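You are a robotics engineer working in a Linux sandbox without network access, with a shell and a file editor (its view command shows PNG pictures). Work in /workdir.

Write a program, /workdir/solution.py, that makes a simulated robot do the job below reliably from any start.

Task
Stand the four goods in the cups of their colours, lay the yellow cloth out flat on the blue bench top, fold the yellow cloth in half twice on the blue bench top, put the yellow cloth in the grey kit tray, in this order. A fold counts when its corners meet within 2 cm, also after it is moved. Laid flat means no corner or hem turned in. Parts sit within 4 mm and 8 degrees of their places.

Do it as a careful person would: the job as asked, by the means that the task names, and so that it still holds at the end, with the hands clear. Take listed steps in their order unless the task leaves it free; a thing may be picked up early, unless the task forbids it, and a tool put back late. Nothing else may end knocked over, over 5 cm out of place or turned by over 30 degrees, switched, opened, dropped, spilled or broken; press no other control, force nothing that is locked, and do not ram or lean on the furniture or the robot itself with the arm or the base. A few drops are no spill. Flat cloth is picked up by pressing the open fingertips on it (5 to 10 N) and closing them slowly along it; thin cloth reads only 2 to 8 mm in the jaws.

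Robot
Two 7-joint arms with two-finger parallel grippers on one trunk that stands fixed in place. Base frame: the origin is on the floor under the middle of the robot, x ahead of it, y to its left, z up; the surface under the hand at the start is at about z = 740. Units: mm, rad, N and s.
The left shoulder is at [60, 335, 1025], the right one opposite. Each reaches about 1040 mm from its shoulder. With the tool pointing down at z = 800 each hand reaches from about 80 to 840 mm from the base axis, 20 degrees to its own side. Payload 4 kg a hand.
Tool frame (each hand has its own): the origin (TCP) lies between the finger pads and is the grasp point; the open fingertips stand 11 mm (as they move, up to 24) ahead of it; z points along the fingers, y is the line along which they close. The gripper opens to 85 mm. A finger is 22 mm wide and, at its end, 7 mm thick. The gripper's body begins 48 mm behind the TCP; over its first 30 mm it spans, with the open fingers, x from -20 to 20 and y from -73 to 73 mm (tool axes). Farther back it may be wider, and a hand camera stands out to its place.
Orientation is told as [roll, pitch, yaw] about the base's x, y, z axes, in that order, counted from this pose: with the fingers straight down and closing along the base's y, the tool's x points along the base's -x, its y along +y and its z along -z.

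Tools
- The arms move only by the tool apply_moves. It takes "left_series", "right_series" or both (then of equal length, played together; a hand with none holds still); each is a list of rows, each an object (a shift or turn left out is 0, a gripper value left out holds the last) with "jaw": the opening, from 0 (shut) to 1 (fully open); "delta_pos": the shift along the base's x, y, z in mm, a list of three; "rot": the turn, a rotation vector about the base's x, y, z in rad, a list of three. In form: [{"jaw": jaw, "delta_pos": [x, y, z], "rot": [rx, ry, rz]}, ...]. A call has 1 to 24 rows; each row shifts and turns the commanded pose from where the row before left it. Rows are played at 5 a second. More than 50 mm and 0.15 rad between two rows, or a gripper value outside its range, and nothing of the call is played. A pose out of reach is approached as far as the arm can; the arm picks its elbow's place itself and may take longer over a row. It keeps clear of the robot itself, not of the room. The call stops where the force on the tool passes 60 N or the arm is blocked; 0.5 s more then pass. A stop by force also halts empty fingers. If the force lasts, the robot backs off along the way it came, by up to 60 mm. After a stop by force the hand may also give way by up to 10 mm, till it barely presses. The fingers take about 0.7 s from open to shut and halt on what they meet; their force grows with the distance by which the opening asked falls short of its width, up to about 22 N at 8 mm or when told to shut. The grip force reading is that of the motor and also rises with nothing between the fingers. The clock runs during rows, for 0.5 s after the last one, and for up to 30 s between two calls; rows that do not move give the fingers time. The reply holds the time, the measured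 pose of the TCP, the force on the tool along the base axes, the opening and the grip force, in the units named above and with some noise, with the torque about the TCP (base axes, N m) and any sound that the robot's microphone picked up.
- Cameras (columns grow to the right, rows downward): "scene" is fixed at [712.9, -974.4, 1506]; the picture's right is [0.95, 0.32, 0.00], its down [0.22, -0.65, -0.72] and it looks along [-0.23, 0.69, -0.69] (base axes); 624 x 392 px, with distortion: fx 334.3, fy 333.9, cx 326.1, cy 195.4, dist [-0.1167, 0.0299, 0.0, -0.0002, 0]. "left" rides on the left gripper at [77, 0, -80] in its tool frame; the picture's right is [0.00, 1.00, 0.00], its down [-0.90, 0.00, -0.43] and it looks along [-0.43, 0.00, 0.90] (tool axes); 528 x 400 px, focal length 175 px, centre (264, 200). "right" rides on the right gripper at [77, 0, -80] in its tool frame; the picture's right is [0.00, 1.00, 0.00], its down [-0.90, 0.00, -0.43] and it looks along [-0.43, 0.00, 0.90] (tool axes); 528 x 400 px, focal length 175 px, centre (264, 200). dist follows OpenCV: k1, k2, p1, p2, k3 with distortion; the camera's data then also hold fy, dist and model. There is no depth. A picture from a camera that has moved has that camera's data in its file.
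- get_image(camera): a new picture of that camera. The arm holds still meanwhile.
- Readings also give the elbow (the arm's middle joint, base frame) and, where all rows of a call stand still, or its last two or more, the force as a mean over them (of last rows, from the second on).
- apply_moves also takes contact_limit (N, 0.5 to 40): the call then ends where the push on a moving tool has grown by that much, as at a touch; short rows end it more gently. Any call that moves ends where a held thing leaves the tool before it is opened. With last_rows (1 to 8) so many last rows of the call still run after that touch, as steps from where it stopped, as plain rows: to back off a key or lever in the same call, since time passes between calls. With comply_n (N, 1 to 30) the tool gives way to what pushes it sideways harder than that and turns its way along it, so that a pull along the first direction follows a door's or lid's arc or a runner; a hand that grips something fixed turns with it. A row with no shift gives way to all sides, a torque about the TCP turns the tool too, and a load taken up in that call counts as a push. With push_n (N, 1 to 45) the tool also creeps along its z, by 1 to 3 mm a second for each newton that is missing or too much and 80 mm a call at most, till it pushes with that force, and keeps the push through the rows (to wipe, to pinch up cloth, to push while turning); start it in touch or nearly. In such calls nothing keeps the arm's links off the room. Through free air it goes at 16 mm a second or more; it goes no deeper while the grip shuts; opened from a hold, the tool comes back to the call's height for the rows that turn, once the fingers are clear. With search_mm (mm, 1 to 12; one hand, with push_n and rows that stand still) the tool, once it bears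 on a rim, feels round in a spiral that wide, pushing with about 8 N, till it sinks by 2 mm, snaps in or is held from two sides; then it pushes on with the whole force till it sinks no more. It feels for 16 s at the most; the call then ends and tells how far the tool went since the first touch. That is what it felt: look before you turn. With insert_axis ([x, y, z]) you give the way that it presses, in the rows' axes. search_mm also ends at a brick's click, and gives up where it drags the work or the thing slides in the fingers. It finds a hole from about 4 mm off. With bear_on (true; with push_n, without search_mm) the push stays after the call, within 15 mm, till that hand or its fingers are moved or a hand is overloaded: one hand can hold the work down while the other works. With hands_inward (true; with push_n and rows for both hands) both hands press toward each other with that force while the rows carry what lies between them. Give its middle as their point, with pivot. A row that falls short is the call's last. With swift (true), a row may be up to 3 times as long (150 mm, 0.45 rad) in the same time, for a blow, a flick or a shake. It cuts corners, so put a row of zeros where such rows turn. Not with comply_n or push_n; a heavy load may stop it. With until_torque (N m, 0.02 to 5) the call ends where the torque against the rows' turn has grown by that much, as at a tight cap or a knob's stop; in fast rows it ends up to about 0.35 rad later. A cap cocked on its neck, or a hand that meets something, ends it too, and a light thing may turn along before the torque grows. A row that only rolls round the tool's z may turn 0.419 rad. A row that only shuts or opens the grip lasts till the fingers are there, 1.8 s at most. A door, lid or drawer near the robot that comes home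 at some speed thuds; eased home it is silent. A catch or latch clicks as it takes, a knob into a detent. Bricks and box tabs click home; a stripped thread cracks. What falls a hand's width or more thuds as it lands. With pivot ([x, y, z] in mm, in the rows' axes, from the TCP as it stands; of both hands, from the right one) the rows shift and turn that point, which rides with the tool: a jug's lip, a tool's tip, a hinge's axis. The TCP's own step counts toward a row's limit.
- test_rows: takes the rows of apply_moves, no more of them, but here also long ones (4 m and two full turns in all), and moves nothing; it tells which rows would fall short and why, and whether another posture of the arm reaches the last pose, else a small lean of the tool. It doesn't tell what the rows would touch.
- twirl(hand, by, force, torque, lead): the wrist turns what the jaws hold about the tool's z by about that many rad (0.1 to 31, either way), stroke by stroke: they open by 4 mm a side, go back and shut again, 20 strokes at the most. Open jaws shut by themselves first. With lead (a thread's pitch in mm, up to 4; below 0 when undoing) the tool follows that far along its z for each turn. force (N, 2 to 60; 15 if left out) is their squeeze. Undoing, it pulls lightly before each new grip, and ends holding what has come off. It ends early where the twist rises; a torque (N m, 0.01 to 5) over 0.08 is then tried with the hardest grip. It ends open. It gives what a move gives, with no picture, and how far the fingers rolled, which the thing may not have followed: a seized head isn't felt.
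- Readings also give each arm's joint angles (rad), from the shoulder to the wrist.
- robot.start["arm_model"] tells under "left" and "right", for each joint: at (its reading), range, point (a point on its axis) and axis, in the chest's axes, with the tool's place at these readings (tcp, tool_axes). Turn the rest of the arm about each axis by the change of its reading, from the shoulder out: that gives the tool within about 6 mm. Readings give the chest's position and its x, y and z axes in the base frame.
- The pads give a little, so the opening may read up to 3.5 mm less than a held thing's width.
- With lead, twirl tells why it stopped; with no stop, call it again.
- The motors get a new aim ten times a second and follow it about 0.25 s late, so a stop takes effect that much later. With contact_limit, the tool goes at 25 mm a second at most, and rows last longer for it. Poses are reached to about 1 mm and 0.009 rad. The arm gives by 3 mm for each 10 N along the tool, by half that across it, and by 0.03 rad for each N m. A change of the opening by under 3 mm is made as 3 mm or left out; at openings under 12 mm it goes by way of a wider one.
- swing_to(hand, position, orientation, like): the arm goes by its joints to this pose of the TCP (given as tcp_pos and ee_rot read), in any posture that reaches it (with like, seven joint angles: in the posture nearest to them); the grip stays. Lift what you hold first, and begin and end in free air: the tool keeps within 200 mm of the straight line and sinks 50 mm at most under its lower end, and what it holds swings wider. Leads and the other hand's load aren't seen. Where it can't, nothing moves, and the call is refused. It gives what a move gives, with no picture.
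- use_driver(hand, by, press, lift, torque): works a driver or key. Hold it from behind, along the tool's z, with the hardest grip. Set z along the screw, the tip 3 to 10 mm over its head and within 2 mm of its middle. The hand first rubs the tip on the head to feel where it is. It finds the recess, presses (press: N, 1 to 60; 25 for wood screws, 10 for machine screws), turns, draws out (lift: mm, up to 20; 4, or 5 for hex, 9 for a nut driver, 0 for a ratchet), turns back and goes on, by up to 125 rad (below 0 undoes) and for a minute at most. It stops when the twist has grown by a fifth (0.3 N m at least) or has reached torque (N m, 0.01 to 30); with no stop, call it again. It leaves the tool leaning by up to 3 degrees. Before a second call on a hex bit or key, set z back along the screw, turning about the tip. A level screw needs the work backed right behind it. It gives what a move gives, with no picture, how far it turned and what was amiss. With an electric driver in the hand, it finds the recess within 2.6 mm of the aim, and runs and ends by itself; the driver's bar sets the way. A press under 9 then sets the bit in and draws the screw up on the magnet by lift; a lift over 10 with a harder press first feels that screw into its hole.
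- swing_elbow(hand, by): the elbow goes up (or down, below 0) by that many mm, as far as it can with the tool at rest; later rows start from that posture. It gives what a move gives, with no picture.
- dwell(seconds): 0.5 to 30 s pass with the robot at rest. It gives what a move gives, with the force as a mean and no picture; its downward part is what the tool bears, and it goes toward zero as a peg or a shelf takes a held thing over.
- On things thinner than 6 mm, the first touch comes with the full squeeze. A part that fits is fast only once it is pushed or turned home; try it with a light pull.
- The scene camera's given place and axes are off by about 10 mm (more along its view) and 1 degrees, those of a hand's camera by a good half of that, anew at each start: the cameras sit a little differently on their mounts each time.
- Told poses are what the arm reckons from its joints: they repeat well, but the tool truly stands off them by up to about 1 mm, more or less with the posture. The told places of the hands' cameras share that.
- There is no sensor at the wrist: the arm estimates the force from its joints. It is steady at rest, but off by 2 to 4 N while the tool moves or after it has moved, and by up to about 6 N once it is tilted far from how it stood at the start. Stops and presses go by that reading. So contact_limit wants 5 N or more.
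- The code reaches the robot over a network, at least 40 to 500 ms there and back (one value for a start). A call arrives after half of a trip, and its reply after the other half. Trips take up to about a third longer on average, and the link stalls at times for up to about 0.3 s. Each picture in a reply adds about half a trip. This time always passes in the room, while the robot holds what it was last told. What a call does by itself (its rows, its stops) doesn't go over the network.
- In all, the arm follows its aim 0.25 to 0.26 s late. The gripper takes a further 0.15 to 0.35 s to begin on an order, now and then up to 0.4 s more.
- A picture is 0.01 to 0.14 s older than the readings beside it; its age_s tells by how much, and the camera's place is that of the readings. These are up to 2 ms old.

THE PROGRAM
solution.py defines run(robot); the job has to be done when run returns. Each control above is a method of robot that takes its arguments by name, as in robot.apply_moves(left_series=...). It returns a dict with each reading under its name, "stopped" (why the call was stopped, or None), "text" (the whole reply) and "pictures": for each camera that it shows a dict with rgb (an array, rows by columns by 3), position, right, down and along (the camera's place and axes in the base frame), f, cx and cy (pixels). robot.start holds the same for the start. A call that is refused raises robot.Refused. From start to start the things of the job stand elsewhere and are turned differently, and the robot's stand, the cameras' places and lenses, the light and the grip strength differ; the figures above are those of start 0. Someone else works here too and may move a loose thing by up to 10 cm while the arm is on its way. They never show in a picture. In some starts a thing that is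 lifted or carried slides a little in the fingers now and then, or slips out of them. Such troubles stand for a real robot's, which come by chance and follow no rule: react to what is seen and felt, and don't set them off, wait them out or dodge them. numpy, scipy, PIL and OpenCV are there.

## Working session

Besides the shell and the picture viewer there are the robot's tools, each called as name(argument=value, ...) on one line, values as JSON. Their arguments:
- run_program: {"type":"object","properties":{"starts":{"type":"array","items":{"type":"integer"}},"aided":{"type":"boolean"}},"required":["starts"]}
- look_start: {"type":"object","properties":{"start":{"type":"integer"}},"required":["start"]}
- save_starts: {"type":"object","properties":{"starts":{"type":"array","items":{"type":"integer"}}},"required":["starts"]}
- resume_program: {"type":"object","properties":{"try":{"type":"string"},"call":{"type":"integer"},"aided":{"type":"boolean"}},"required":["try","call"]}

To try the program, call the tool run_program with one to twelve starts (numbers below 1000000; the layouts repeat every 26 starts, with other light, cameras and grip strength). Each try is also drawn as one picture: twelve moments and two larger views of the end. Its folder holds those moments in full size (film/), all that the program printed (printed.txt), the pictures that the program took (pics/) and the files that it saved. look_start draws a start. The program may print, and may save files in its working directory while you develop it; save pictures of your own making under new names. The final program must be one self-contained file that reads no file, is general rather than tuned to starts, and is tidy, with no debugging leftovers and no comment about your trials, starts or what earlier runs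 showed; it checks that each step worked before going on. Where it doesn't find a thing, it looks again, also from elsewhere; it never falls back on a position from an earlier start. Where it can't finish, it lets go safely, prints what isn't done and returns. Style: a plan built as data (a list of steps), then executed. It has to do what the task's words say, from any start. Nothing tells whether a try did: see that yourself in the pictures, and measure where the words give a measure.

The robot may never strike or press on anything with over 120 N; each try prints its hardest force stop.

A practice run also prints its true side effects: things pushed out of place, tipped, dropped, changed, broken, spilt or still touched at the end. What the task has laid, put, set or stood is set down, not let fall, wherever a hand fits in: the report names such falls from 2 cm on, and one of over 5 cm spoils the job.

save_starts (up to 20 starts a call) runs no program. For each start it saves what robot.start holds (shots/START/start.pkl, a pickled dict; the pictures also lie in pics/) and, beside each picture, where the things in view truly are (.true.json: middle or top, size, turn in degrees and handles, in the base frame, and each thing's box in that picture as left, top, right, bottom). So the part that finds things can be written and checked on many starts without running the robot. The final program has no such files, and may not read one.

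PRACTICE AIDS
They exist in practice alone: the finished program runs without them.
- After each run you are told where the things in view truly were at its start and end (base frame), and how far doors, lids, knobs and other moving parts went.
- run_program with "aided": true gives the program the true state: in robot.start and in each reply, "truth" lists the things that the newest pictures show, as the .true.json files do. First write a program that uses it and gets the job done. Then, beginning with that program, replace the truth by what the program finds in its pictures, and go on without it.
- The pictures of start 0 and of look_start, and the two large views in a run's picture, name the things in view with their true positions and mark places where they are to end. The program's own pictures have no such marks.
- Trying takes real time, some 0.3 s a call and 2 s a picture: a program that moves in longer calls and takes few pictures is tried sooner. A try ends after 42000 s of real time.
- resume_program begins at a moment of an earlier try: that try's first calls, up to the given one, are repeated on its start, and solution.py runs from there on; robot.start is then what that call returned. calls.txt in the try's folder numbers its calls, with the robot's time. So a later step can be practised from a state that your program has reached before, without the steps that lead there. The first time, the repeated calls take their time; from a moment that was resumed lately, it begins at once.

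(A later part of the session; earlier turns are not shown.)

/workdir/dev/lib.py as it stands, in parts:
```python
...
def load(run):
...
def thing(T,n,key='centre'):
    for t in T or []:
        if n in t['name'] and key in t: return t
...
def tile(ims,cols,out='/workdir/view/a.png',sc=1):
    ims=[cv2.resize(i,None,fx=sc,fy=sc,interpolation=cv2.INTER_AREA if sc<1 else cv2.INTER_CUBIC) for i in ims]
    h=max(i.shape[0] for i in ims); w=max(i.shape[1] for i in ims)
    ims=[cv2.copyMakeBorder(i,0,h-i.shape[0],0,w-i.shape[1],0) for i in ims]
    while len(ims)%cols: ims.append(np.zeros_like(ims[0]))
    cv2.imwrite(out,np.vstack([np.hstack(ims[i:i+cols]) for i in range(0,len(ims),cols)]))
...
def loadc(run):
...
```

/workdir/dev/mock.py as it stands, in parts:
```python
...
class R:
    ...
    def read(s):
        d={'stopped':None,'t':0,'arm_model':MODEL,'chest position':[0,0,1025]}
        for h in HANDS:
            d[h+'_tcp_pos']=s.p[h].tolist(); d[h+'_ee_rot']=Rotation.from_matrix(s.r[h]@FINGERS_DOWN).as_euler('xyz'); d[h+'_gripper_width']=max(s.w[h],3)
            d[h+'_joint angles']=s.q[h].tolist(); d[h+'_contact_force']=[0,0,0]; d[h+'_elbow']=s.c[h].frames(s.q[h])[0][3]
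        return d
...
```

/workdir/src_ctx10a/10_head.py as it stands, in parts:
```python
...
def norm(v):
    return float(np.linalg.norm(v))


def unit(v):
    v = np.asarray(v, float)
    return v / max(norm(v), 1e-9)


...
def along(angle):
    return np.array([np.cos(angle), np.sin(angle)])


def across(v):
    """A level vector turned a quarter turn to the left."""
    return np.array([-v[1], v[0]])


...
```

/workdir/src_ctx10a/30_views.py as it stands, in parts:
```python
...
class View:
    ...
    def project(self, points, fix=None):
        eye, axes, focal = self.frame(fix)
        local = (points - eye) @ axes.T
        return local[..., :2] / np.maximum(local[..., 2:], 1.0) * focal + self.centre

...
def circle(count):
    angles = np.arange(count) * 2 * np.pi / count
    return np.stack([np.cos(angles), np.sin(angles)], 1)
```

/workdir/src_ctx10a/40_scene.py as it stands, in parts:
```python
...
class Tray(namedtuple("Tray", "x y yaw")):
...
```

```bash
cd /workdir && cat dev/story.py dev/tr.py dev/pics.py dev/lib.py dev/build.sh; nproc; python dev/story.py 048 | cut -c1-420
```

```text
# usage: story.py NNN : one line per start with the sequence of actions and the unevenness after each
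import sys,re,glob; sys.path.insert(0,'/workdir/dev'); from lib import *
def events(run):
    L,cams,V,b,t=loadc(run); txt=open(f'/workdir/runs/{run}/dbg.txt').read().split('\n'); out=[]; act=dict(kind='start'); var={}
    for l in txt:
        m=re.match(r'## (seen|folded|stowed) call (\d+)',l)
        if m:
            v=[v for v in V if v.i<=int(m[2])][-1]; o,_=trace_cloth(v); tr=thing(v.truth,'cloth','own_corners')
            out.append(dict(act,label=m[1],o=o,v=v,c=np.array(tr['own_corners']) if tr else None,t=v.state['t'])); act=dict(kind='-')
        elif l.startswith('## var'): var=eval(l[7:],{'np':np})
        elif l.startswith('## hold'):
            m=re.match(r"## hold \d+ (\{.*?\}) span (\S+) lay \[.*?\] \[(.*?)\] (\d+) (\w+) slack (\S+)",l)
            act=dict(kind=m[5],var=var,grips=eval(m[1],{'np':np}),span=float(m[2]),d=np.array(m[3].split(),float),travel=int(m[4]),slack=float(m[6]))
        elif l.startswith('## stroke'): w=np.array(eval(re.match(r'## stroke (\[.*\]) comfort',l)[1])); act=dict(kind='tow' if len(w)==2 else 'b' if len(w[0])==3 else 'g',ways=w)
        elif l.startswith('## corner') and out: out[-1].setdefault('close',[]).append([float(x) for x in l.split()[2:]])
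        elif 'pinched' in l:
            act['jaws']=eval(re.search(r'\[.*?\]',l)[0])
            if min(act['jaws'])<=0.7 or max(act['jaws'])>=18: act['kind']+='MISS'
        elif 'another try' in l: act['kind']+='!'+l.split(': ',1)[1][:22].replace(' ','_')
        elif l.startswith('## Could not') or l.startswith('## goods failed'): act['kind']+='!!'+l.split(':',1)[-1][1:26].replace(' ','_')
    return out
if __name__=='__main__':
    for d in sorted(glob.glob(f'/workdir/runs/{sys.argv[1]}_start*')):
        E=events(os.path.basename(d)); s=''
        for i,e in enumerate(E):
            if not e['o']: s+=' none'; continue
            u=unevenness(e['o']); k=e['kind']; k={'turn':'U','tip':'T','length':'L','edge':'E','tow':'w','start':'S'}.get(k,k)
            if k=='E' and e['var'].get('kind'): k+=e['var']['kind'][0]+str(int(e['var']['flap']))+':'
            if e['label']!='seen' and e['c'] is not None:
                D=np.sort([norm(a-b) for a,b in itertools.combinations(e['c'],2)]); s+=f" {e['label'][0].upper()}{k if '!' in k else ''}["+('%.0f,%.0f'%tuple(D[:2]) if e['o'].spread>0.4 else '%.0f'%D[-1])+']'; continue
            if i+1<len(E) and E[i+1]['label']=='folded': k+='<%.0f>'%min(norm(e['c'][0]-e['c'][2]),norm(e['c'][1]-e['c'][3]))
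            s+=f" {k}{e['o'].spread*100:.0f}"+('{%s}'%','.join('%.0f'%x[2] for x in e['close']) if 'close' in e else '')
        print(os.path.basename(d)[4:],'t%d-%d'%(E[0]['t'],E[-1]['t']) if E else '',s)
# usage: tr.py RUN from to : true corners, tray and hands per call
import pickle,sys
L=pickle.load(open(f'/workdir/runs/{sys.argv[1]}/log.pkl','rb')); last=None
for i,e in list(enumerate(L))[int(sys.argv[2]):int(sys.argv[3])]:
    T=e[1].get('truth') or []
    c=[[[round(x) for x in c] for c in t['own_corners']] for t in T if 'own_corners' in t]
    y=[t['centre'][:2] for t in T if 'kit tray' in t['name'] and 'centre' in t][-1:]
    if (c,y)!=last: print(i,c and c[0],y)
    last=(c,y)
# usage: pics.py cols scale RUN... : all pictures of these runs (first one skipped)
import sys; sys.path.insert(0,'/workdir/dev'); from lib import *
ims=[]
for run in sys.argv[3:]:
    L=pickle.load(open(f'/workdir/runs/{run}/log.pkl','rb'))
    P=[(i,h,p) for i,e in enumerate(L[1:],1) for h,p in e[1].get('pictures',{}).items()]
    for i,h,p in P[1:]:
        im=np.ascontiguousarray(np.asarray(p['rgb'])[:,:,::-1]).astype('uint8'); cv2.putText(im,f'{run[:3]} #{i} {h}',(4,14),0,0.5,(255,255,255),1); ims.append(im)
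tile(ims,int(sys.argv[1]),sc=float(sys.argv[2]))
import glob,pickle,sys,time,os
os.environ.setdefault('OMP_NUM_THREADS','1'); os.environ.setdefault('OPENBLAS_NUM_THREADS','1')
exec(compile('\n\n'.join(open(f).read() for f in sorted(glob.glob('/workdir/src/*.py'))),'sol','exec'))
def debug(*a):
    if os.environ.get("D"): print("   ",*a)
VAR=dict(w1=38.0,w2=58.0,allow=6.0,push=20.0,stow=7.0)
def unevenness(o): return max((1-o.spread)/0.035,(CLOTH-o.sides.min())/12,o.corner_gaps.max()/10,o.raggedness/8)
np.set_printoptions(precision=2,suppress=True,linewidth=200)
def load(run):
    L=pickle.load(open(f'/workdir/runs/{run}/log.pkl','rb')); st=L[0][1]; cams={}; V=[]
    for h in HANDS:
        if os.path.exists(f'/workdir/runs/{run}/job.pkl'):
            cams[h]=Camera.__new__(Camera); vars(cams[h]).update(pickle.load(open(f'/workdir/runs/{run}/job.pkl','rb'))['cams'][h])
        else: cams[h]=Camera(st['pictures'][h],np.array(st[h+'_tcp_pos'])); cams[h].balance(st['pictures'][h])
    last=None
    for i,e in enumerate(L):
        r=e[1]
        if 'left_tcp_pos' in r: last=r
        for h in HANDS:
            if h in r.get('pictures',{}) and last:
                v=View(h,cams[h],r['pictures'][h],last[h+'_tcp_pos']); v.i=i; v.state=last; v.truth=r.get('truth'); V.append(v)
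    return L,cams,V
def thing(T,n,key='centre'):
    for t in T or []:
        if n in t['name'] and key in t: return t
def bgr(v): return np.clip(v.rgb[:,:,::-1]*255,0,255).astype('uint8').copy()
def tile(ims,cols,out='/workdir/view/a.png',sc=1):
    ims=[cv2.resize(i,None,fx=sc,fy=sc,interpolation=cv2.INTER_AREA if sc<1 else cv2.INTER_CUBIC) for i in ims]
    h=max(i.shape[0] for i in ims); w=max(i.shape[1] for i in ims)
    ims=[cv2.copyMakeBorder(i,0,h-i.shape[0],0,w-i.shape[1],0) for i in ims]
    while len(ims)%cols: ims.append(np.zeros_like(ims[0]))
    cv2.imwrite(out,np.vstack([np.hstack(ims[i:i+cols]) for i in range(0,len(ims),cols)]))
_cal={}
def loadc(run):
    L,cams,V=load(run); f=f'/workdir/runs/{run}/fix.pkl'
    if os.path.exists(f'/workdir/runs/{run}/job.pkl'):
        j=pickle.load(open(f'/workdir/runs/{run}/job.pkl','rb')); return L,cams,V,Bench(*j['bench']),Tray(*j['tray'])
    if not os.path.exists(f):
        k=next((i for i in range(2,len(V)-7) if [v.hand for v in V[i:i+8]]==['left','right']*4),None)
        b,t,a=calibrate(V[k:k+8],cams); pickle.dump(({h:cams[h].fix for h in cams},tuple(b),tuple(t)),open(f,'wb'))
    fx,b,t=pickle.load(open(f,'rb'))
    for h in cams: cams[h].fix=fx[h]
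    return L,cams,V,Bench(*b),Tray(*t)
def topview(v,c=None,half=230,cell=1.0,z=743,marks=True):
    t=thing(v.truth,'cloth')
    if c is None: c=np.array(t['centre'][:2])
    g=np.arange(half,-half,-cell); G=np.stack(np.meshgrid(g,g,indexing='ij'),-1)+c
    im=cv2.remap(bgr(v),v.project(at(G,z)).astype('float32'),None,cv2.INTER_CUBIC)
    if t and marks:
        for k,p in enumerate(t['own_corners']):
            q=v.on_level(v.project(np.array(p)),z); px=((c+half-q)/cell)[::-1].astype(int)
            cv2.circle(im,tuple(map(int,px)),4,(0,0,255) if p[2]<748 else (255,0,255),1); cv2.putText(im,str(k),(int(px[0])+5,int(px[1])-5),0,0.4,(0,0,0),1)
    return im
def draw_outline(im,o,c,half=230,frame=True):
    px=lambda q:tuple(int(round(x)) for x in (c+half-q)[::-1])
    for p in o.points[::2]: cv2.circle(im,px(p),0,(0,0,0),-1)
    for k in o.corners: cv2.circle(im,px(o.points[k]),6,(255,255,255),1)
    if frame:
        for k in range(4): cv2.line(im,px(o.frame[k-1]),px(o.frame[k]),(0,255,0),1)
def draw_grips(im,grips,c,half=230):
    for h,g in grips.items():
        a=along(g.yaw); n=across(a)
        for s in (-1,1):
            q=np.array([g.xy+a*u+n*s*(g.opening/2+w) for u,w in ((-11,0),(11,0),(11,7),(-11,7))])
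            cv2.polylines(im,[np.round((c+half-q)[:,::-1]).astype(np.int32)],True,(0,0,255) if h=='right' else (255,0,0),2)
#!/bin/bash
# usage: build.sh [extra files inserted before the hook]
cd /workdir; (for f in src/*.py "$@" dev/hook.py; do cat $f; echo; echo; done) > solution.py; python3 -m py_compile solution.py
2
start76 t122-892  S21 T25 L31 T35 L48 edge!stopped_in_row_3_(righ22 T28 L31 E66 E82 E92 w<426>98{2,1,2,4} F[8,9] F[27] S[19] -!!again.26 T24 T37 L34 E49 L54 E87 w97{3,3,0,6} g<431>98{4} F[8,10] -!!the_cloth_lies_out_of_rea50 E47 T38 L31
start77 t136-885  S27 tip!stopped_in_row_8_(left20 T39 L39 E43 L54 E70 E95 w98{4,2,-1,8} g99{9} b99{9} g99{9} U75 E96 w<434>99{2,2,2,1} F[4,13] F[25] S[21] -!!again.26 T16 T17 T37 L43 E51 L45 E74 w86
start78 t137-898  S23 tipMISS23 T49 L49 E78 w80 E94 w<438>99{-2,0,3,2} F[9,13] F[17] S[29] -!!again.28 T15 T36 L75 w83 E92 w99{2,-2,8} g<439>99{5,1} F[9,11] F[27] S[29] -!!again.28 T22 T40 L58 E94
start79 t147-883  S24 T40 L47 E69 T44 L61 E85 L50 E68 T48 T53 L57 E96 w98{2,10} g98{7} b98{7} g98{6,2,3} U74 E95 w97 w98{2,9} g<440>99{4,1,2} F[5,7] F[20] S[19] -!!again.27
start80 t464-891  start!it_does_not_go_into_it!stopped_in_row_2_(righ!right_hand_out_of_reac!right_hand_out_of_reac20 T31 length!stopped_in_row_3_(righ20 T37 L33 T29 T32 L48 E64 E96 w98 g99 b100{5,5,3,4,3} U75 E97
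start81 t190-884  S24 T53 L60 E85 L59 E86 w86 E92 w99{10} g100{10} b<439>100{4,1,2,5} F[7,17] F[18] S[31] -!!again.27 T19 T25 T32 L47 E83 E91 w98{5,3,5} g97{5,9} g98{10} b98{7} g98{6}
start82 t269-858  start!stopped_in_row_9_(righ!the_fingers_missed_it.!the_fingers_missed_it.!the_fingers_missed_it.!the_fingers_missed_it.!the_fingers_missed_it.!the_fingers_missed_it.!the_fingers_missed_it.!the_fingers_missed_it.!the_fingers_missed_it.!the_fingers_missed_it.!!spray_bottle,_air_blower22 T35 L35 edgeMISS33 T40 lengthMISS40 L60 E87 w97 w97 g98 b98 g98{3,3,-1} U78 E93 g96{1,1,4} g97 b98{10} g98{8} U75 E
start83 t184-871  S20 T43 L60 E90 E80 w88 w93 w93{1,2,-1,4} w95 w97 w94 w96{5} g95{4,1,2,-1} E96 w100{3,10} g100{9} b100{9} g100{10,1,3} U75 E96 w100{9} g100{9} b100{3,-2,3,4} fold!!the_cloth_slipped_out_of_44 T29 L32
start84 t136-878  S19 T34 L46 E62 E86 w94 w97 edgeMISS97 E90 w92 w98 w94 w94{2,5} g94{5} b94{4,7} g95{5,0} w97 w<439>100{2,3,2,4} F[4,9] F[13] S[18] -!!again.26 T57 length!stopped_in_row_1_(left57 E62 E81
start85 t299-820  start!it_does_not_go_into_it20 T43 lengthMISS42 L37 E69 edge!the_cloth_slipped_out_32 T33 L39 E83 E81 w86 w89 E92 w97 w98{4,5} g99{5} b99{5} g<441>99{4,2,3} F[3,16] F[34]
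start86 t182-827  S22 T27 T48 L64 E94 w99{9} g<438>99{5,3,3,2} F[4,7] F[19] S[17] -!!again.26 T18 T34 L50 E88 w94 w95 w<437>99{3,1,2,5} F[7,8] F[15]
start87 t263-845  start!it_does_not_go_into_it19 T46 L44 E46 L66 E94 w<441>98{2,1,2,2} F[4,17] F[31] S[25] -!!again.28 T18 T39 L32 E61 E78 w82 E89 w<436>98{1,4,1,-0} F[4,9] F[23]
```

```bash
cd /workdir && cat > dev/t48.py <<'EOF'
# per fold-2 attempt: corners in the lay frame at each stage
import sys,re,glob; sys.path.insert(0,'/workdir/dev'); from lib import *
def C(L,i):
    for e in L[i::-1]:
        t=thing(e[1].get('truth'),'cloth','own_corners')
        if t: return np.array(t['own_corners'])
def err(c): return max(norm(a-b) for a,b in itertools.combinations(c,2))
for d in sorted(glob.glob(f'/workdir/runs/{sys.argv[1]}_start*')):
    run=os.path.basename(d); L=pickle.load(open(d+'/log.pkl','rb')); txt=open(d+'/dbg.txt').read().split('\n'); var={}; n=0; hold=None
    for l in txt:
        if l.startswith('## var'): var=eval(l[7:],{'np':np})
        m=re.match(r"## hold (\d+) (\{.*?\}) span (\S+) lay \[(.*?)\] \[(.*?)\] (\d+) (\w+) slack (\S+)",l)
        if m and m[7]=='fold':
            hold=dict(i=int(m[1]),g=eval(m[2],{'np':np}),span=float(m[3]),end=np.array(m[4].split(),float),d=np.array(m[5].split(),float))
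        if 'pinched' in l and hold: hold.setdefault('jaws',l.split('pinched')[1])
        m=re.match(r'## (folded|turned|stowed) call (\d+)',l)
        if m and hold and hold['span']<200:
            c=C(L,int(m[2]))
            if m[1]=='folded':
                c0=C(L,hold['i']); dd=hold['d']
                # pairs from fold 1
                order=np.argsort(c[:,2]); 
                # inner/outer: by before-fold height (top layer = outer)
                pairs=sorted(itertools.combinations(range(4),2),key=lambda p:norm(c0[p[0]]-c0[p[1]]))[:2]
                pairs=sorted(pairs,key=lambda p:c[list(p),2].mean())
                lo,hi=[sorted(p,key=lambda k:-c0[k,2]) for p in pairs]
                order=[lo[0],lo[1],hi[1],hi[0]]   # bottom(outer), inner, inner, top(outer)
                mid=hold['end']; side=np.sign((c.mean(0)[:2]-mid)@across(dd))
                ax=np.array([-dd,side*across(dd)])
                hold.update(order=order,side=side)
                print(run[4:],'w',var.get('w2'),'tilt',var.get('tilt'),'span %.0f'%hold['span'],hold['jaws'],'side',side)
                # before: in frame of half
                g=np.array([v[:2] for v in hold['g'].values()]); gm=g.mean(0); ln=unit(g[0]-g[1]); ln*=np.sign((c0.mean(0)[:2]-gm)@ln)
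                print('   pre   ',' '.join('(%3.0f,%3.0f,%2.0f)'%(abs((c0[k,:2]-gm)@across(ln)),(c0[k,:2]-gm)@ln,c0[k,2]-740) for k in order))
                print('   laid  ',' '.join('(%3.0f,%3.0f,%2.0f)'%(*(ax@(c[k,:2]-mid)),c[k,2]-740) for k in order),'E %.0f'%err(c))
            else:
                V=[e for e in L[:int(m[2])+1] if e[0]=='get_image'][-1]
                j=pickle.load(open(d+'/job.pkl','rb')); t=Tray(*j['tray']); en=along(t.yaw-np.pi/2)
                s=hold['side']; ax=np.array([-en,s*across(en)]); mid=c[:,:2].mean(0)
                print('   %-6s'%m[1],' '.join('(%3.0f,%3.0f,%2.0f)'%(*(ax@(c[k,:2]-mid)),c[k,2]-740) for k in hold['order']),'E %.0f'%err(c), hold['jaws'] if 0 else '')
EOF
python dev/t48.py 048
```

```text
start76 w 38.0 tilt 0.0 span 114  [4.8, 4.8] [742, 744] side -1.0
   pre    (157, 78, 2) (154, 70, 1) (151, 78, 3) (149, 78,11)
   laid   (110, 79,10) (124, 64, 5) (130, 72, 9) (129, 61,16) E 27
   turned (-11,  9, 8) (  1, -5, 3) (  5,  3, 6) (  4, -8,15) E 23 
   stowed (  9,  4, 9) ( -0, -4,11) ( -5,  5,13) ( -4, -4,21) E 19 
start77 w 38.0 tilt 0.0 span 116  [3.1, 7.6] [742, 745] side -1.0
   pre    (160, 78, 5) (158, 75, 3) (159, 73, 1) (154, 77,12)
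   laid   (124, 88, 1) (138, 79, 1) (144, 79, 4) (139, 74,16) E 25
   turned (-11,  8, 1) (  1, -1, 1) (  7, -1, 5) (  2, -6,16) E 25 
   stowed ( -5,  7, 5) (  5, -1, 5) (  8, -3,11) ( -9, -4,21) E 21 
start78 w 58.0 tilt 0.5 span 117  [11.6, 6.1] [742, 744] side -1.0
   pre    (157, 85, 9) (164, 77, 1) (153, 75, 1) (161, 77, 2)
   laid   (117, 79, 1) (133, 72, 1) (118, 74, 4) (123, 77, 9) E 17
   turned ( -5,  4, 1) ( 10, -4, 1) ( -5, -2, 4) ( -1,  2, 9) E 17 
   stowed ( 10,  0, 5) ( 11, -4, 6) ( -7, -3,13) (-14,  6,13) E 29 
start78 w 38.0 tilt 0.0 span 112  [3.6, 5.5] [742, 744] side -1.0
   pre    (157, 77, 4) (154, 69, 1) (155, 80, 1) (161, 70, 1)
   laid   (135, 79, 4) (135, 64, 1) (111, 75, 6) (127, 72, 4) E 27
   turned (  8,  7, 4) (  8, -8, 1) (-15,  2, 6) ( -1, -1, 4) E 26 
   stowed (-10, 14, 6) (  8, -9, 8) ( -2, -2,10) (  4, -4, 9) E 29 
start79 w 38.0 tilt 0.0 span 115  [4.0, 4.0] [745, 742] side 1.0
   pre    (158, 83, 7) (159, 79, 1) (156, 82, 1) (152, 83, 2)
   laid   (119, 92, 1) (134, 80, 3) (136, 82, 5) (133, 79, 6) E 20
   turned (-11,  9, 1) (  3, -4, 3) (  6, -1, 5) (  1, -4, 6) E 21 
   stowed (  4,  9, 5) (  1, -4,11) (  3, -3,13) ( -9, -3,14) E 19 
start81 w 38.0 tilt 0.0 span 116  [3.1, 4.7] [745, 742] side 1.0
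   pre    (157, 75, 1) (159, 81, 1) (159, 77, 1) (149, 80,15)
   laid   (136, 71, 2) (127, 78, 2) (139, 75, 1) (133, 79,17) E 18
   turned (  3, -5, 2) ( -6,  2, 2) (  6, -1, 1) ( -2,  3,18) E 19 
   stowed (  8,  1, 9) (  8,  4, 8) (  1, -7,11) (-17,  2,26) E 31 
start82 w 58.0 tilt 0.0 span 117  [4.1, 10.7] [744, 742] side 1.0
   pre    (157, 82, 6) (162, 78, 6) (151, 79, 9) (153, 81,12)
   laid   (114, 74, 1) (136, 59, 1) (117, 72,12) (120, 75,15) E 27
   turned ( -8,  3, 1) ( 16, -8, 1) ( -4,  1,12) ( -3,  4,15) E 26 
start84 w 58.0 tilt 0.5 span 116  [3.9, 3.1] [742, 744] side -1.0
   pre    (158, 79, 8) (159, 73, 1) (158, 71, 1) (157, 75, 2)
   laid   (111, 77, 1) (117, 70, 6) (121, 72, 7) (118, 72, 9) E 13
   turned ( -4,  4, 1) (  0, -3, 6) (  3, -1, 8) (  0, -0,10) E 12 
   stowed (  3,  8, 5) (  1, -9,10) ( -1, -2, 9) ( -4,  3,10) E 18 
start85 w 58.0 tilt 0.5 span 115  [6.3, 4.9] [744, 742] side 1.0
   pre    (154, 79,16) (159, 76, 1) (156, 79, 6) (154, 81, 7)
   laid   ( 86, 78, 1) (110, 90, 3) (119, 83, 5) (117, 84, 8) E 34
   turned (-23, -5, 1) (  2,  7, 3) ( 11, -1, 5) (  9, -1, 7) E 34 
start86 w 38.0 tilt 0.5 span 116  [5.6, 6.9] [744, 742] side 1.0
   pre    (157, 81, 3) (158, 78, 1) (157, 83, 3) (151, 82, 6)
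   laid   (122, 85, 2) (136, 76, 6) (139, 82,10) (132, 79, 9) E 19
   turned ( -9,  5, 1) (  4, -4, 7) (  7,  1,11) ( -1, -2,10) E 19 
   stowed (  2,  4, 5) (  3, -4,12) (  5,  2,16) (-11, -2,11) E 17 
start86 w 58.0 tilt 0.5 span 118  [4.3, 4.3] [744, 742] side 1.0
   pre    (162, 78, 9) (157, 72, 5) (156, 83, 1) (150, 86, 3)
   laid   (111, 84, 1) (116, 76, 1) (124, 78, 5) (113, 83, 9) E 15
   turned ( -5,  4, 1) (  0, -4, 1) (  8, -2, 6) ( -4,  2, 9) E 15 
start87 w 58.0 tilt 0.0 span 117  [6.1, 9.3] [742, 744] side -1.0
   pre    (156, 67, 4) (152, 83, 1) (162, 80, 1) (159, 82, 2)
   laid   (125, 75, 1) (117, 85, 3) (116, 92, 1) (101, 95, 5) E 31
   turned (  9,-13, 1) (  1, -2, 3) (  2,  5, 1) (-13,  9, 5) E 31 
   stowed (  8,-14, 8) (-10, -1, 9) (  7,  6, 6) ( -4,  8, 7) E 25 
start87 w 38.0 tilt 0.5 span 115  [8.3, 8.0] [742, 745] side -1.0
   pre    (159, 74, 5) (157, 77, 4) (152, 71, 1) (155, 78, 6)
   laid   (142, 80, 1) (127, 83, 1) (142, 69, 3) (137, 72,18) E 23
   turned (  5,  4, 1) ( -7,  7, 1) (  5, -7, 3) ( -3, -4,23) E 25 
```

```bash
cd /workdir && python - <<'EOF'
import pickle
L=pickle.load(open('runs/048_start84/log.pkl','rb'))
import re
txt=open('runs/048_start84/dbg.txt').read()
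i=int(re.search(r'## stowed call (\d+)',txt)[1])
for t in L[i][1]['truth']:
    if 'cloth' in t['name'] or 'tray' in t['name']: print(t)
EOF
grep -n "size?\|## folded\|## turned\|## stowed\|Could not\|Done" runs/048_start84/dbg.txt | cut -c1-200
```

```text
{'name': 'yellow cloth', 'centre': [432.0, -298.0, 750.0], 'corners': [[523.0, -239.0, 745.0], [367.0, -211.0, 745.0], [346.0, -368.0, 747.0], [495.0, -378.0, 767.0]], 'top_z': 773.0, 'own_corners': [[377.0, -215.0, 749.0], [372.0, -218.0, 750.0], [367.0, -211.0, 745.0], [384.0, -213.0, 750.0]], 'lies_open': 0.25}
{'name': 'grey kit tray', 'top': [429.0, -295.0, 744.0], 'size': [210.0, 208.0], 'yaw': -90.0}
{'name': 'grey kit tray', 'centre': [465.0, -295.0, 755.0], 'size': [216.0, 286.0, 30.0], 'yaw': -90.0, 'tilt': 0, 'foot_top_z': [740.0, 770.0]}
15:## Done: find the bench and the tray.
108:## Done: stand the four goods in their cups.
110:## Done: pick.
374:## Done: lay the cloth out flat.
390:## folded call 256 [[625, 136, 741], [623, 139, 742], [330, 25, 748], [331, 19, 741]] [4, 314, 9, 316, 315, 316] open 0.50 top 754.00
391:    size? 0.50 [156.81 312.79 159.41 318.91] [5.11 2.24 1.01 7.46] 5.41
398:## Done: fold the cloth in half.
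425:## folded call 282 [[557, 92, 747], [554, 92, 749], [547, 97, 741], [553, 90, 746]] [4, 12, 10, 5, 13, 4] open 0.26 top 764.00
426:    size? 0.26 [158.66 159.81 165.16 159.78] [10.14  4.63  6.85  3.44] 7.25
430:## Done: fold the cloth in half again.
444:## turned call 296 [[359, 37, 748], [358, 34, 750], [354, 29, 741], [361, 34, 746]] [4, 11, 10, 4, 12, 5] open 0.25 top 764.00
471:## stowed call 318 [[377, -215, 749], [372, -218, 750], [367, -211, 745], [384, -213, 750]] [6, 10, 18, 7, 11, 13] open 0.25 top 773.00
472:    size? 0.26 [170.92 151.78 164.9  158.02] [4.91 3.37 1.31 4.36] 3.40
476:## Done: put the cloth in the tray.
477:## Could not again: again.
479:## Done: pick.
```

```bash
cd /workdir && cat > dev/t_pic.py <<'EOF'
# usage: t_pic.py NNN kind cols scale [from to] : marked extra pictures
import sys,re,glob; sys.path.insert(0,'/workdir/dev'); from lib import *
ims=[]
for d in sorted(glob.glob(f'/workdir/runs/{sys.argv[1]}_start*')):
    run=os.path.basename(d); txt=open(d+'/dbg.txt').read(); I=[int(i) for i in re.findall(r'## pic %s (\d+)'%sys.argv[2],txt)]
    if not I: continue
    L,cams,V,b,t=loadc(run); last=None
    for i in I:
        v=[v for v in V if v.i<=i][-1]; tr=thing(v.truth,'cloth','own_corners')
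        if not tr or tr['lies_open']>0.35: continue
        c=np.array(tr['own_corners']); 
        if sys.argv[2]=='top':
            if last is not None and abs(last-i)<25: last=None; continue
            last=i
        im=bgr(v); px=v.project(c); m=px.mean(0).astype(int)
        x0=np.clip(m[0]-70,0,528-140); y0=np.clip(m[1]-60,0,400-120)
        im=cv2.resize(im[y0:y0+120,x0:x0+140],None,fx=2.5,fy=2.5,interpolation=cv2.INTER_CUBIC)
        for k,p in enumerate(np.argsort(c[:,2])):
            q=((px[p]-[x0,y0]+0.5)*2.5).astype(int); cv2.circle(im,tuple(map(int,q)),2,[(0,0,0),(255,0,0),(0,160,0),(0,0,255)][k],-1)
        cv2.putText(im,'%s #%d E%.0f'%(run[9:],i,max(norm(a-b) for a,b in itertools.combinations(c,2))),(4,14),0,0.5,(255,255,255),1); ims.append(im)
a,b=(int(x) for x in sys.argv[5:7]) if len(sys.argv)>5 else (0,99)
tile(ims[a:b],int(sys.argv[3]),sc=float(sys.argv[4]))
EOF
python dev/t_pic.py 048 top 5 0.9
```

```text
(no output)
```

View /workdir/view/a.png

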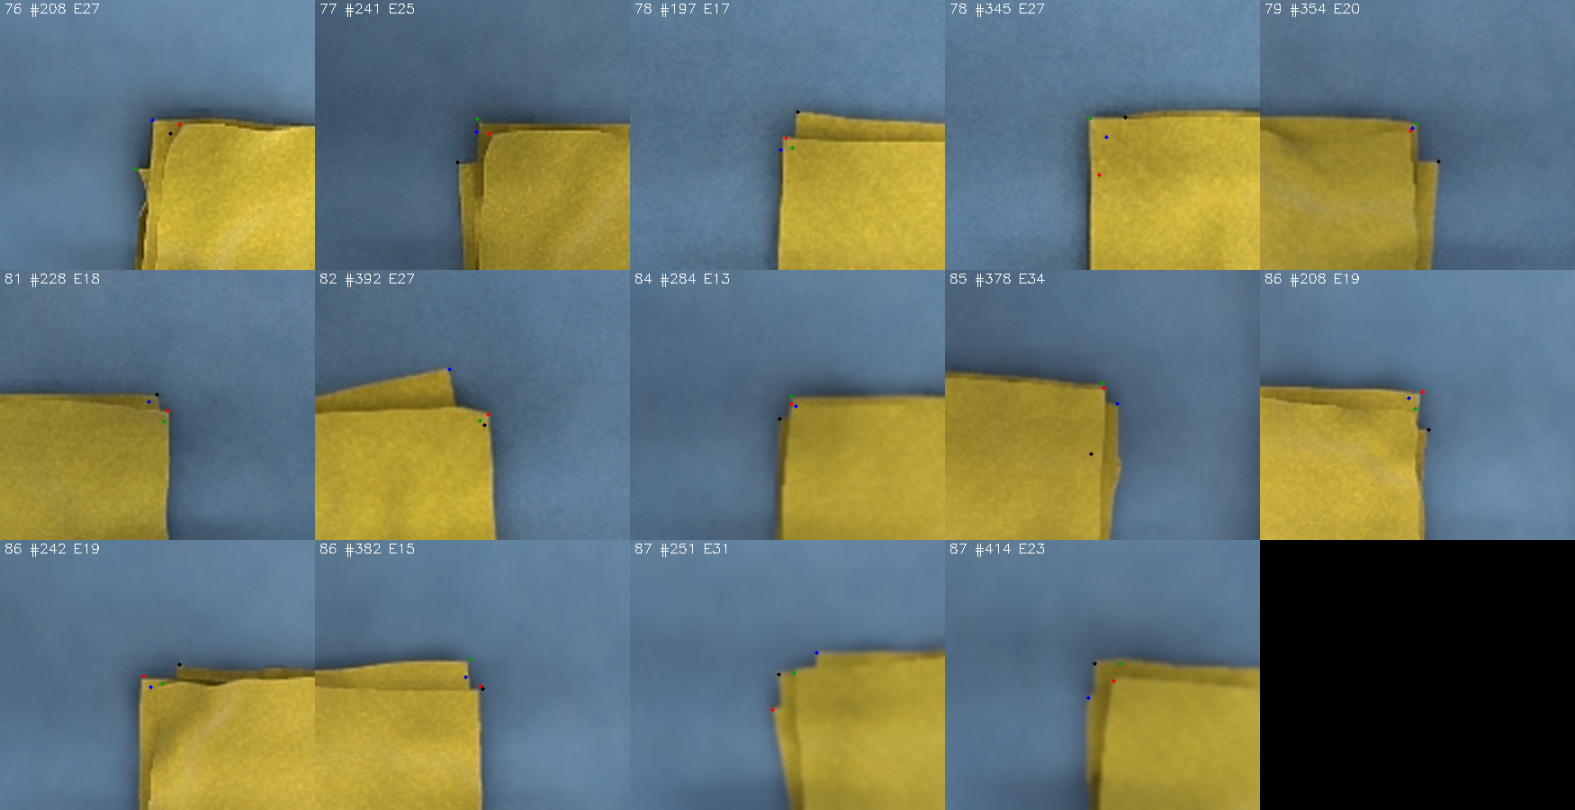

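```bash
cd /workdir && cat > dev/t49.py <<'EOF'
# per stow: corners (u from the tip, v, z) per call
import sys,re,glob; sys.path.insert(0,'/workdir/dev'); from lib import *
def C(e):
    t=thing(e[1].get('truth'),'cloth','own_corners')
    return np.array(t['own_corners']) if t else None
def err(c): return max(norm(a-b) for a,b in itertools.combinations(c,2))
for d in sorted(glob.glob(f'/workdir/runs/{sys.argv[1]}_start*')):
    run=os.path.basename(d); L=pickle.load(open(d+'/log.pkl','rb')); txt=open(d+'/dbg.txt').read()
    j=pickle.load(open(d+'/job.pkl','rb')); t=Tray(*j['tray']); en=along(t.yaw-np.pi/2)
    for m in re.finditer(r'## hold (\d+) .* stow slack',txt):
        i=int(m[1]); m2=re.search(r'## stowed call (\d+)',txt[m.end():])
        if not m2: continue
        k=int(m2[1]); last=None; print(run[4:])
        c=C(L[k]); order=np.argsort(c[:,2])
        if len(sys.argv)>2 and run[9:] not in sys.argv[2:]: continue
        for n in range(i,k):
            c=C(L[n])
            if c is None or 'right_tcp_pos' not in L[n][1] or last is not None and np.abs(c-last).max()<2: continue
            last=c; s=L[n][1]; mid=c[:,:2].mean(0)
            print('  ',n,'w%4.1f z%3.0f'%(s['right_gripper_width'],s['right_tcp_pos'][2]-740),'L%4.0f'%((np.array(s['right_tcp_pos'][:2])-mid)@en),' '.join('(%3.0f,%3.0f,%2.0f)'%(-(c[q,:2]-mid)@en,(c[q,:2]-mid)@across(en),c[q,2]-740) for q in order),'E %.0f'%err(c))
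EOF
python dev/t49.py 048
```

```text
start76
   227 w85.2 z210 L 479 (-11, -9, 8) (  1,  5, 3) (  5, -3, 6) (  4,  8,15) E 23
   232 w 4.0 z 27 L 109 (-11, -8, 7) (  1,  5, 2) (  5, -3, 4) (  5,  7,13) E 23
   233 w 4.0 z102 L  86 ( -9, -6, 9) (  3,  5, 4) (  2, -4, 5) (  5,  5,12) E 18
   235 w 4.0 z116 L  80 (-10, -6,10) (  1,  5, 4) (  2, -4, 5) (  6,  4,11) E 19
   237 w 4.0 z 36 L 125 (  8, -4,10) (  0,  4,11) ( -5, -5,13) ( -4,  4,21) E 18
   238 w30.0 z105 L 147 (  9, -4, 9) ( -0,  4,11) ( -5, -5,13) ( -4,  4,21) E 19
start77
   260 w84.8 z210 L 481 (-11, -8, 1) (  1,  1, 1) (  7,  1, 5) (  2,  6,16) E 25
   266 w 3.6 z113 L 100 ( -9, -8, 1) (  2,  2, 1) (  6,  3, 2) (  0,  4,16) E 22
   268 w 3.6 z 90 L 115 ( -8, -7, 4) (  1,  2, 1) (  7,  3, 4) (  1,  3,19) E 20
   270 w 3.6 z 68 L 101 (  1, -7, 8) (  3, -0,26) (  4,  3,32) ( -8,  5,37) E 33
   272 w 3.6 z 45 L 124 ( -3, -7, 5) (  6,  0,16) (  5,  3,26) ( -7,  4,30) E 28
   274 w 3.6 z 37 L 129 ( -6, -7, 5) (  5,  1, 5) (  8,  2,11) ( -7,  4,21) E 20
   276 w 3.6 z 33 L 130 ( -6, -7, 5) (  5,  1, 5) (  8,  3,11) ( -7,  4,21) E 20
   277 w 9.2 z 33 L 131 ( -6, -7, 5) (  5,  1, 5) (  8,  3,11) ( -7,  3,21) E 20
   279 w30.0 z 33 L 142 ( -5, -7, 5) (  5,  1, 5) (  8,  3,11) ( -9,  4,21) E 21
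start78
   220 w85.1 z210 L 432 ( -5, -4, 1) ( 10,  4, 1) ( -5,  2, 4) ( -1, -2, 9) E 17
   225 w 7.6 z 27 L 121 ( -5, -4, 1) ( 10,  5, 1) ( -4,  1, 3) ( -0, -3, 8) E 17
   226 w 3.2 z 84 L 110 ( -1, -3, 1) ( 13,  5, 1) ( -5,  3, 6) ( -7, -4, 9) E 23
   228 w 3.2 z112 L  86 ( -1, -3, 1) ( 14,  4, 1) ( -4,  3, 5) ( -8, -5, 7) E 25
   230 w 3.2 z112 L 103 (  4, -1, 1) ( 12,  5, 2) ( -6,  2, 5) (-10, -6, 8) E 26
   232 w 4.0 z 33 L 141 (  9,  0, 5) ( 11,  3, 6) ( -8,  3,13) (-13, -6,13) E 27
   233 w30.0 z102 L 156 ( 10, -0, 5) ( 11,  4, 6) ( -7,  3,13) (-14, -6,13) E 29
start78
   366 w85.1 z210 L 422 (  8, -7, 4) (  8,  8, 1) ( -1,  1, 4) (-15, -2, 6) E 26
   371 w11.2 z 26 L 103 (  7, -6, 4) (  9,  8, 1) ( -0,  0, 3) (-16, -2, 5) E 27
   372 w 4.4 z113 L  48 (  3, -8, 3) ( 16,  4, 1) (  3, -1, 2) (-22,  6, 7) E 39
   374 w 4.4 z 33 L 112 (-10,-14, 6) (  9,  8, 7) (  4,  4,10) ( -3,  2,10) E 29
   375 w30.0 z102 L 132 (-10,-14, 6) (  8,  9, 8) (  4,  4, 9) ( -2,  2,10) E 29
start79
   374 w85.1 z209 L 479 (-11,  9, 1) (  3, -4, 3) (  6, -1, 5) (  1, -4, 6) E 21
   378 w 3.6 z 27 L 109 (-11,  9, 1) (  4, -4, 2) (  6, -2, 4) (  2, -4, 5) E 20
   379 w 3.6 z 85 L  99 ( -9, 11, 1) (  3, -4, 4) (  5, -2, 6) (  1, -4, 7) E 20
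   381 w 3.6 z112 L  88 ( -9, 12, 1) (  2, -4, 1) (  5, -3, 2) (  1, -6, 5) E 20
   383 w 3.6 z112 L 100 ( -3, 11, 1) (  0, -4, 1) (  3, -3, 2) ( -1, -5, 5) E 17
   385 w 3.6 z 90 L 118 ( -1, 11, 1) (  0, -3, 4) (  2, -2, 5) ( -2, -5, 9) E 18
   387 w 3.6 z 34 L 132 (  4,  9, 5) (  1, -4,11) (  3, -3,13) ( -9, -3,14) E 19
   388 w 9.2 z 32 L 134 (  4,  9, 5) (  1, -4,11) (  3, -3,13) ( -9, -3,14) E 19
start81
   250 w85.3 z210 L 426 ( -6,  2, 2) (  3, -5, 2) (  6, -1, 1) ( -2,  3,18) E 19
   256 w 4.7 z 27 L 109 ( -7,  2, 1) (  2, -4, 2) (  6, -1, 1) ( -1,  3,17) E 18
   257 w 3.6 z112 L  81 ( -3,  4, 1) (  5, -4, 1) (  3, -2, 2) ( -4,  3,14) E 17
   259 w 3.6 z111 L  88 ( -3,  4, 1) (  6, -3, 1) (  3, -3, 3) ( -6,  3,14) E 18
   261 w 3.9 z 33 L 137 (  8,  5, 8) (  7,  1, 9) (  1, -7,11) (-17,  2,26) E 31
   262 w 9.9 z 31 L 142 (  8,  5, 8) (  7,  1, 9) (  1, -7,10) (-17,  2,26) E 31
   264 w29.9 z102 L 156 (  8,  4, 8) (  8,  1, 9) (  1, -7,11) (-17,  2,26) E 31
start84
   303 w85.0 z210 L 484 ( -4, -4, 1) (  3,  1, 8) (  0,  0,10) (  0,  3, 6) E 12
   308 w 3.5 z 26 L 113 ( -5, -4, 1) (  4,  1, 7) (  1,  1, 8) ( -0,  3, 5) E 12
   309 w 3.5 z114 L  81 (  1, -3, 1) (  1,  0, 4) ( -1, -1, 5) ( -1,  3, 3) E 6
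   311 w 3.5 z 34 L 135 (  4, -7, 5) ( -1,  1,10) ( -4, -4,10) (  1, 10,10) E 18
   312 w29.6 z104 L 153 (  3, -8, 5) ( -1,  2, 9) ( -4, -3,10) (  1,  9,10) E 18
start86
   246 w85.3 z210 L 478 ( -9,  5, 1) ( -1, -2,10) (  4, -4, 7) (  7,  1,11) E 19
   250 w 4.3 z 26 L 114 ( -8,  6, 1) ( -1, -2,10) (  3, -4, 7) (  6,  1,11) E 18
   251 w 4.1 z 86 L 105 ( -6,  7, 1) ( -5, -3, 7) (  4, -4, 7) (  8,  1,11) E 18
   253 w 4.1 z113 L  87 ( -7,  7, 1) ( -5, -2, 6) (  4, -5, 6) (  7,  0,10) E 18
   255 w 4.1 z112 L 105 ( -6,  7, 1) ( -7, -2, 8) (  4, -5, 5) (  8,  0, 9) E 17
   257 w 4.1 z 33 L 139 (  2,  4, 5) (-11, -2,11) (  3, -3,12) (  6,  2,16) E 18
   258 w30.0 z104 L 157 (  2,  4, 5) (-11, -2,11) (  3, -4,12) (  5,  2,16) E 17
start87
   272 w85.1 z210 L 411 (  2, -5, 1) (-13, -9, 5) (  9, 13, 1) (  1,  2, 3) E 31
   277 w16.0 z 25 L 110 (  2, -6, 1) (-13, -9, 5) (  9, 13, 1) (  2,  2, 3) E 32
   278 w 9.6 z 88 L  97 (  4, -5, 1) (-10, -9, 5) (  9, 13, 1) ( -3,  1, 4) E 29
   280 w 9.6 z116 L  68 (  4, -5, 1) (-11, -8, 5) ( 10, 11, 1) ( -3,  2, 4) E 29
   282 w 9.6 z 34 L 133 (  6, -6, 6) ( -3, -9, 8) (  7, 14, 8) (-10,  1, 9) E 26
   283 w29.4 z 58 L 152 (  7, -6, 6) ( -4, -8, 7) (  8, 14, 8) (-10,  1, 9) E 25
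```

```bash
cd /workdir && python dev/t48.py 048 > /tmp/t48.txt; python - <<'EOF'
import re,numpy as np,itertools
rows={'laid':[],'stowed':[]}
for l in open('/tmp/t48.txt'):
    k=l.split()[0]
    if k in rows: rows[k].append(np.array([[float(x) for x in m.split(',')] for m in re.findall(r'\((.*?)\)',l)]))
def err(c,n=3): return max(np.linalg.norm((a-b)[:n]) for a,b in itertools.combinations(c,2))
for k in rows:
    R=np.array(rows[k]); R[:,:,:2]-=R[:,:,:2].mean(1,keepdims=True)
    print(k,'mean',R.mean(0).round(0).tolist(),'sd',R.std(0).round(0).tolist())
    for s in (-4,0,3,6):
        for t in (0,2,4):
            D=np.array([[s,-t,0],[s,t,0],[-s,t,0],[-s,-t,0]])
            print(' s',s,'t',t,sorted(int(round(err(r+D))) for r in R))
    print('xy',sorted(int(round(err(r,2))) for r in R))
EOF
```

```text
laid mean [[-5.0, 3.0, 2.0], [2.0, -2.0, 3.0], [3.0, -0.0, 6.0], [0.0, -0.0, 11.0]] sd [[9.0, 6.0, 2.0], [6.0, 5.0, 2.0], [7.0, 3.0, 3.0], [5.0, 4.0, 5.0]]
 s -4 t 0 [17, 20, 20, 21, 22, 26, 26, 27, 27, 27, 31, 33, 41]
 s -4 t 2 [16, 19, 20, 21, 21, 25, 26, 26, 26, 29, 31, 33, 42]
 s -4 t 4 [16, 19, 20, 21, 22, 23, 26, 26, 27, 31, 31, 33, 43]
 s 0 t 0 [13, 15, 17, 18, 19, 20, 23, 25, 27, 27, 27, 31, 34]
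 s 0 t 2 [12, 14, 16, 17, 19, 20, 25, 25, 26, 27, 27, 31, 34]
 s 0 t 4 [12, 14, 16, 18, 19, 20, 25, 26, 27, 27, 27, 31, 36]
 s 3 t 0 [10, 14, 17, 19, 19, 21, 22, 22, 23, 28, 31, 32, 36]
 s 3 t 2 [9, 12, 15, 17, 19, 21, 22, 23, 23, 29, 30, 32, 36]
 s 3 t 4 [9, 12, 15, 16, 19, 21, 22, 23, 26, 30, 31, 32, 36]
 s 6 t 0 [12, 17, 18, 19, 21, 21, 23, 25, 27, 27, 35, 38, 41]
 s 6 t 2 [12, 16, 17, 17, 20, 21, 23, 25, 27, 29, 35, 38, 41]
 s 6 t 4 [13, 16, 17, 17, 20, 23, 23, 26, 27, 31, 35, 38, 41]
xy [11, 12, 14, 17, 17, 20, 21, 22, 26, 26, 27, 31, 33]
stowed mean [[3.0, 4.0, 6.0], [3.0, -3.0, 9.0], [1.0, -1.0, 11.0], [-7.0, 0.0, 15.0]] sd [[6.0, 7.0, 2.0], [6.0, 4.0, 2.0], [5.0, 4.0, 3.0], [6.0, 4.0, 6.0]]
 s -4 t 0 [15, 16, 17, 18, 21, 24, 25, 26, 29]
 s -4 t 2 [14, 15, 16, 19, 19, 23, 25, 26, 29]
 s -4 t 4 [10, 16, 19, 19, 21, 22, 27, 29, 29]
 s 0 t 0 [17, 18, 19, 20, 21, 25, 28, 29, 31]
 s 0 t 2 [14, 19, 19, 20, 22, 25, 26, 27, 31]
 s 0 t 4 [10, 19, 20, 21, 24, 24, 26, 28, 32]
 s 3 t 0 [18, 21, 24, 24, 26, 28, 29, 33, 36]
 s 3 t 2 [15, 21, 24, 24, 26, 27, 28, 32, 36]
 s 3 t 4 [15, 21, 24, 24, 24, 28, 29, 32, 37]
 s 6 t 0 [21, 26, 29, 29, 29, 31, 33, 39, 41]
 s 6 t 2 [20, 26, 26, 29, 29, 31, 33, 38, 42]
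 s 6 t 4 [20, 24, 27, 29, 29, 32, 33, 38, 42]
xy [15, 16, 17, 17, 18, 25, 25, 27, 29]
```

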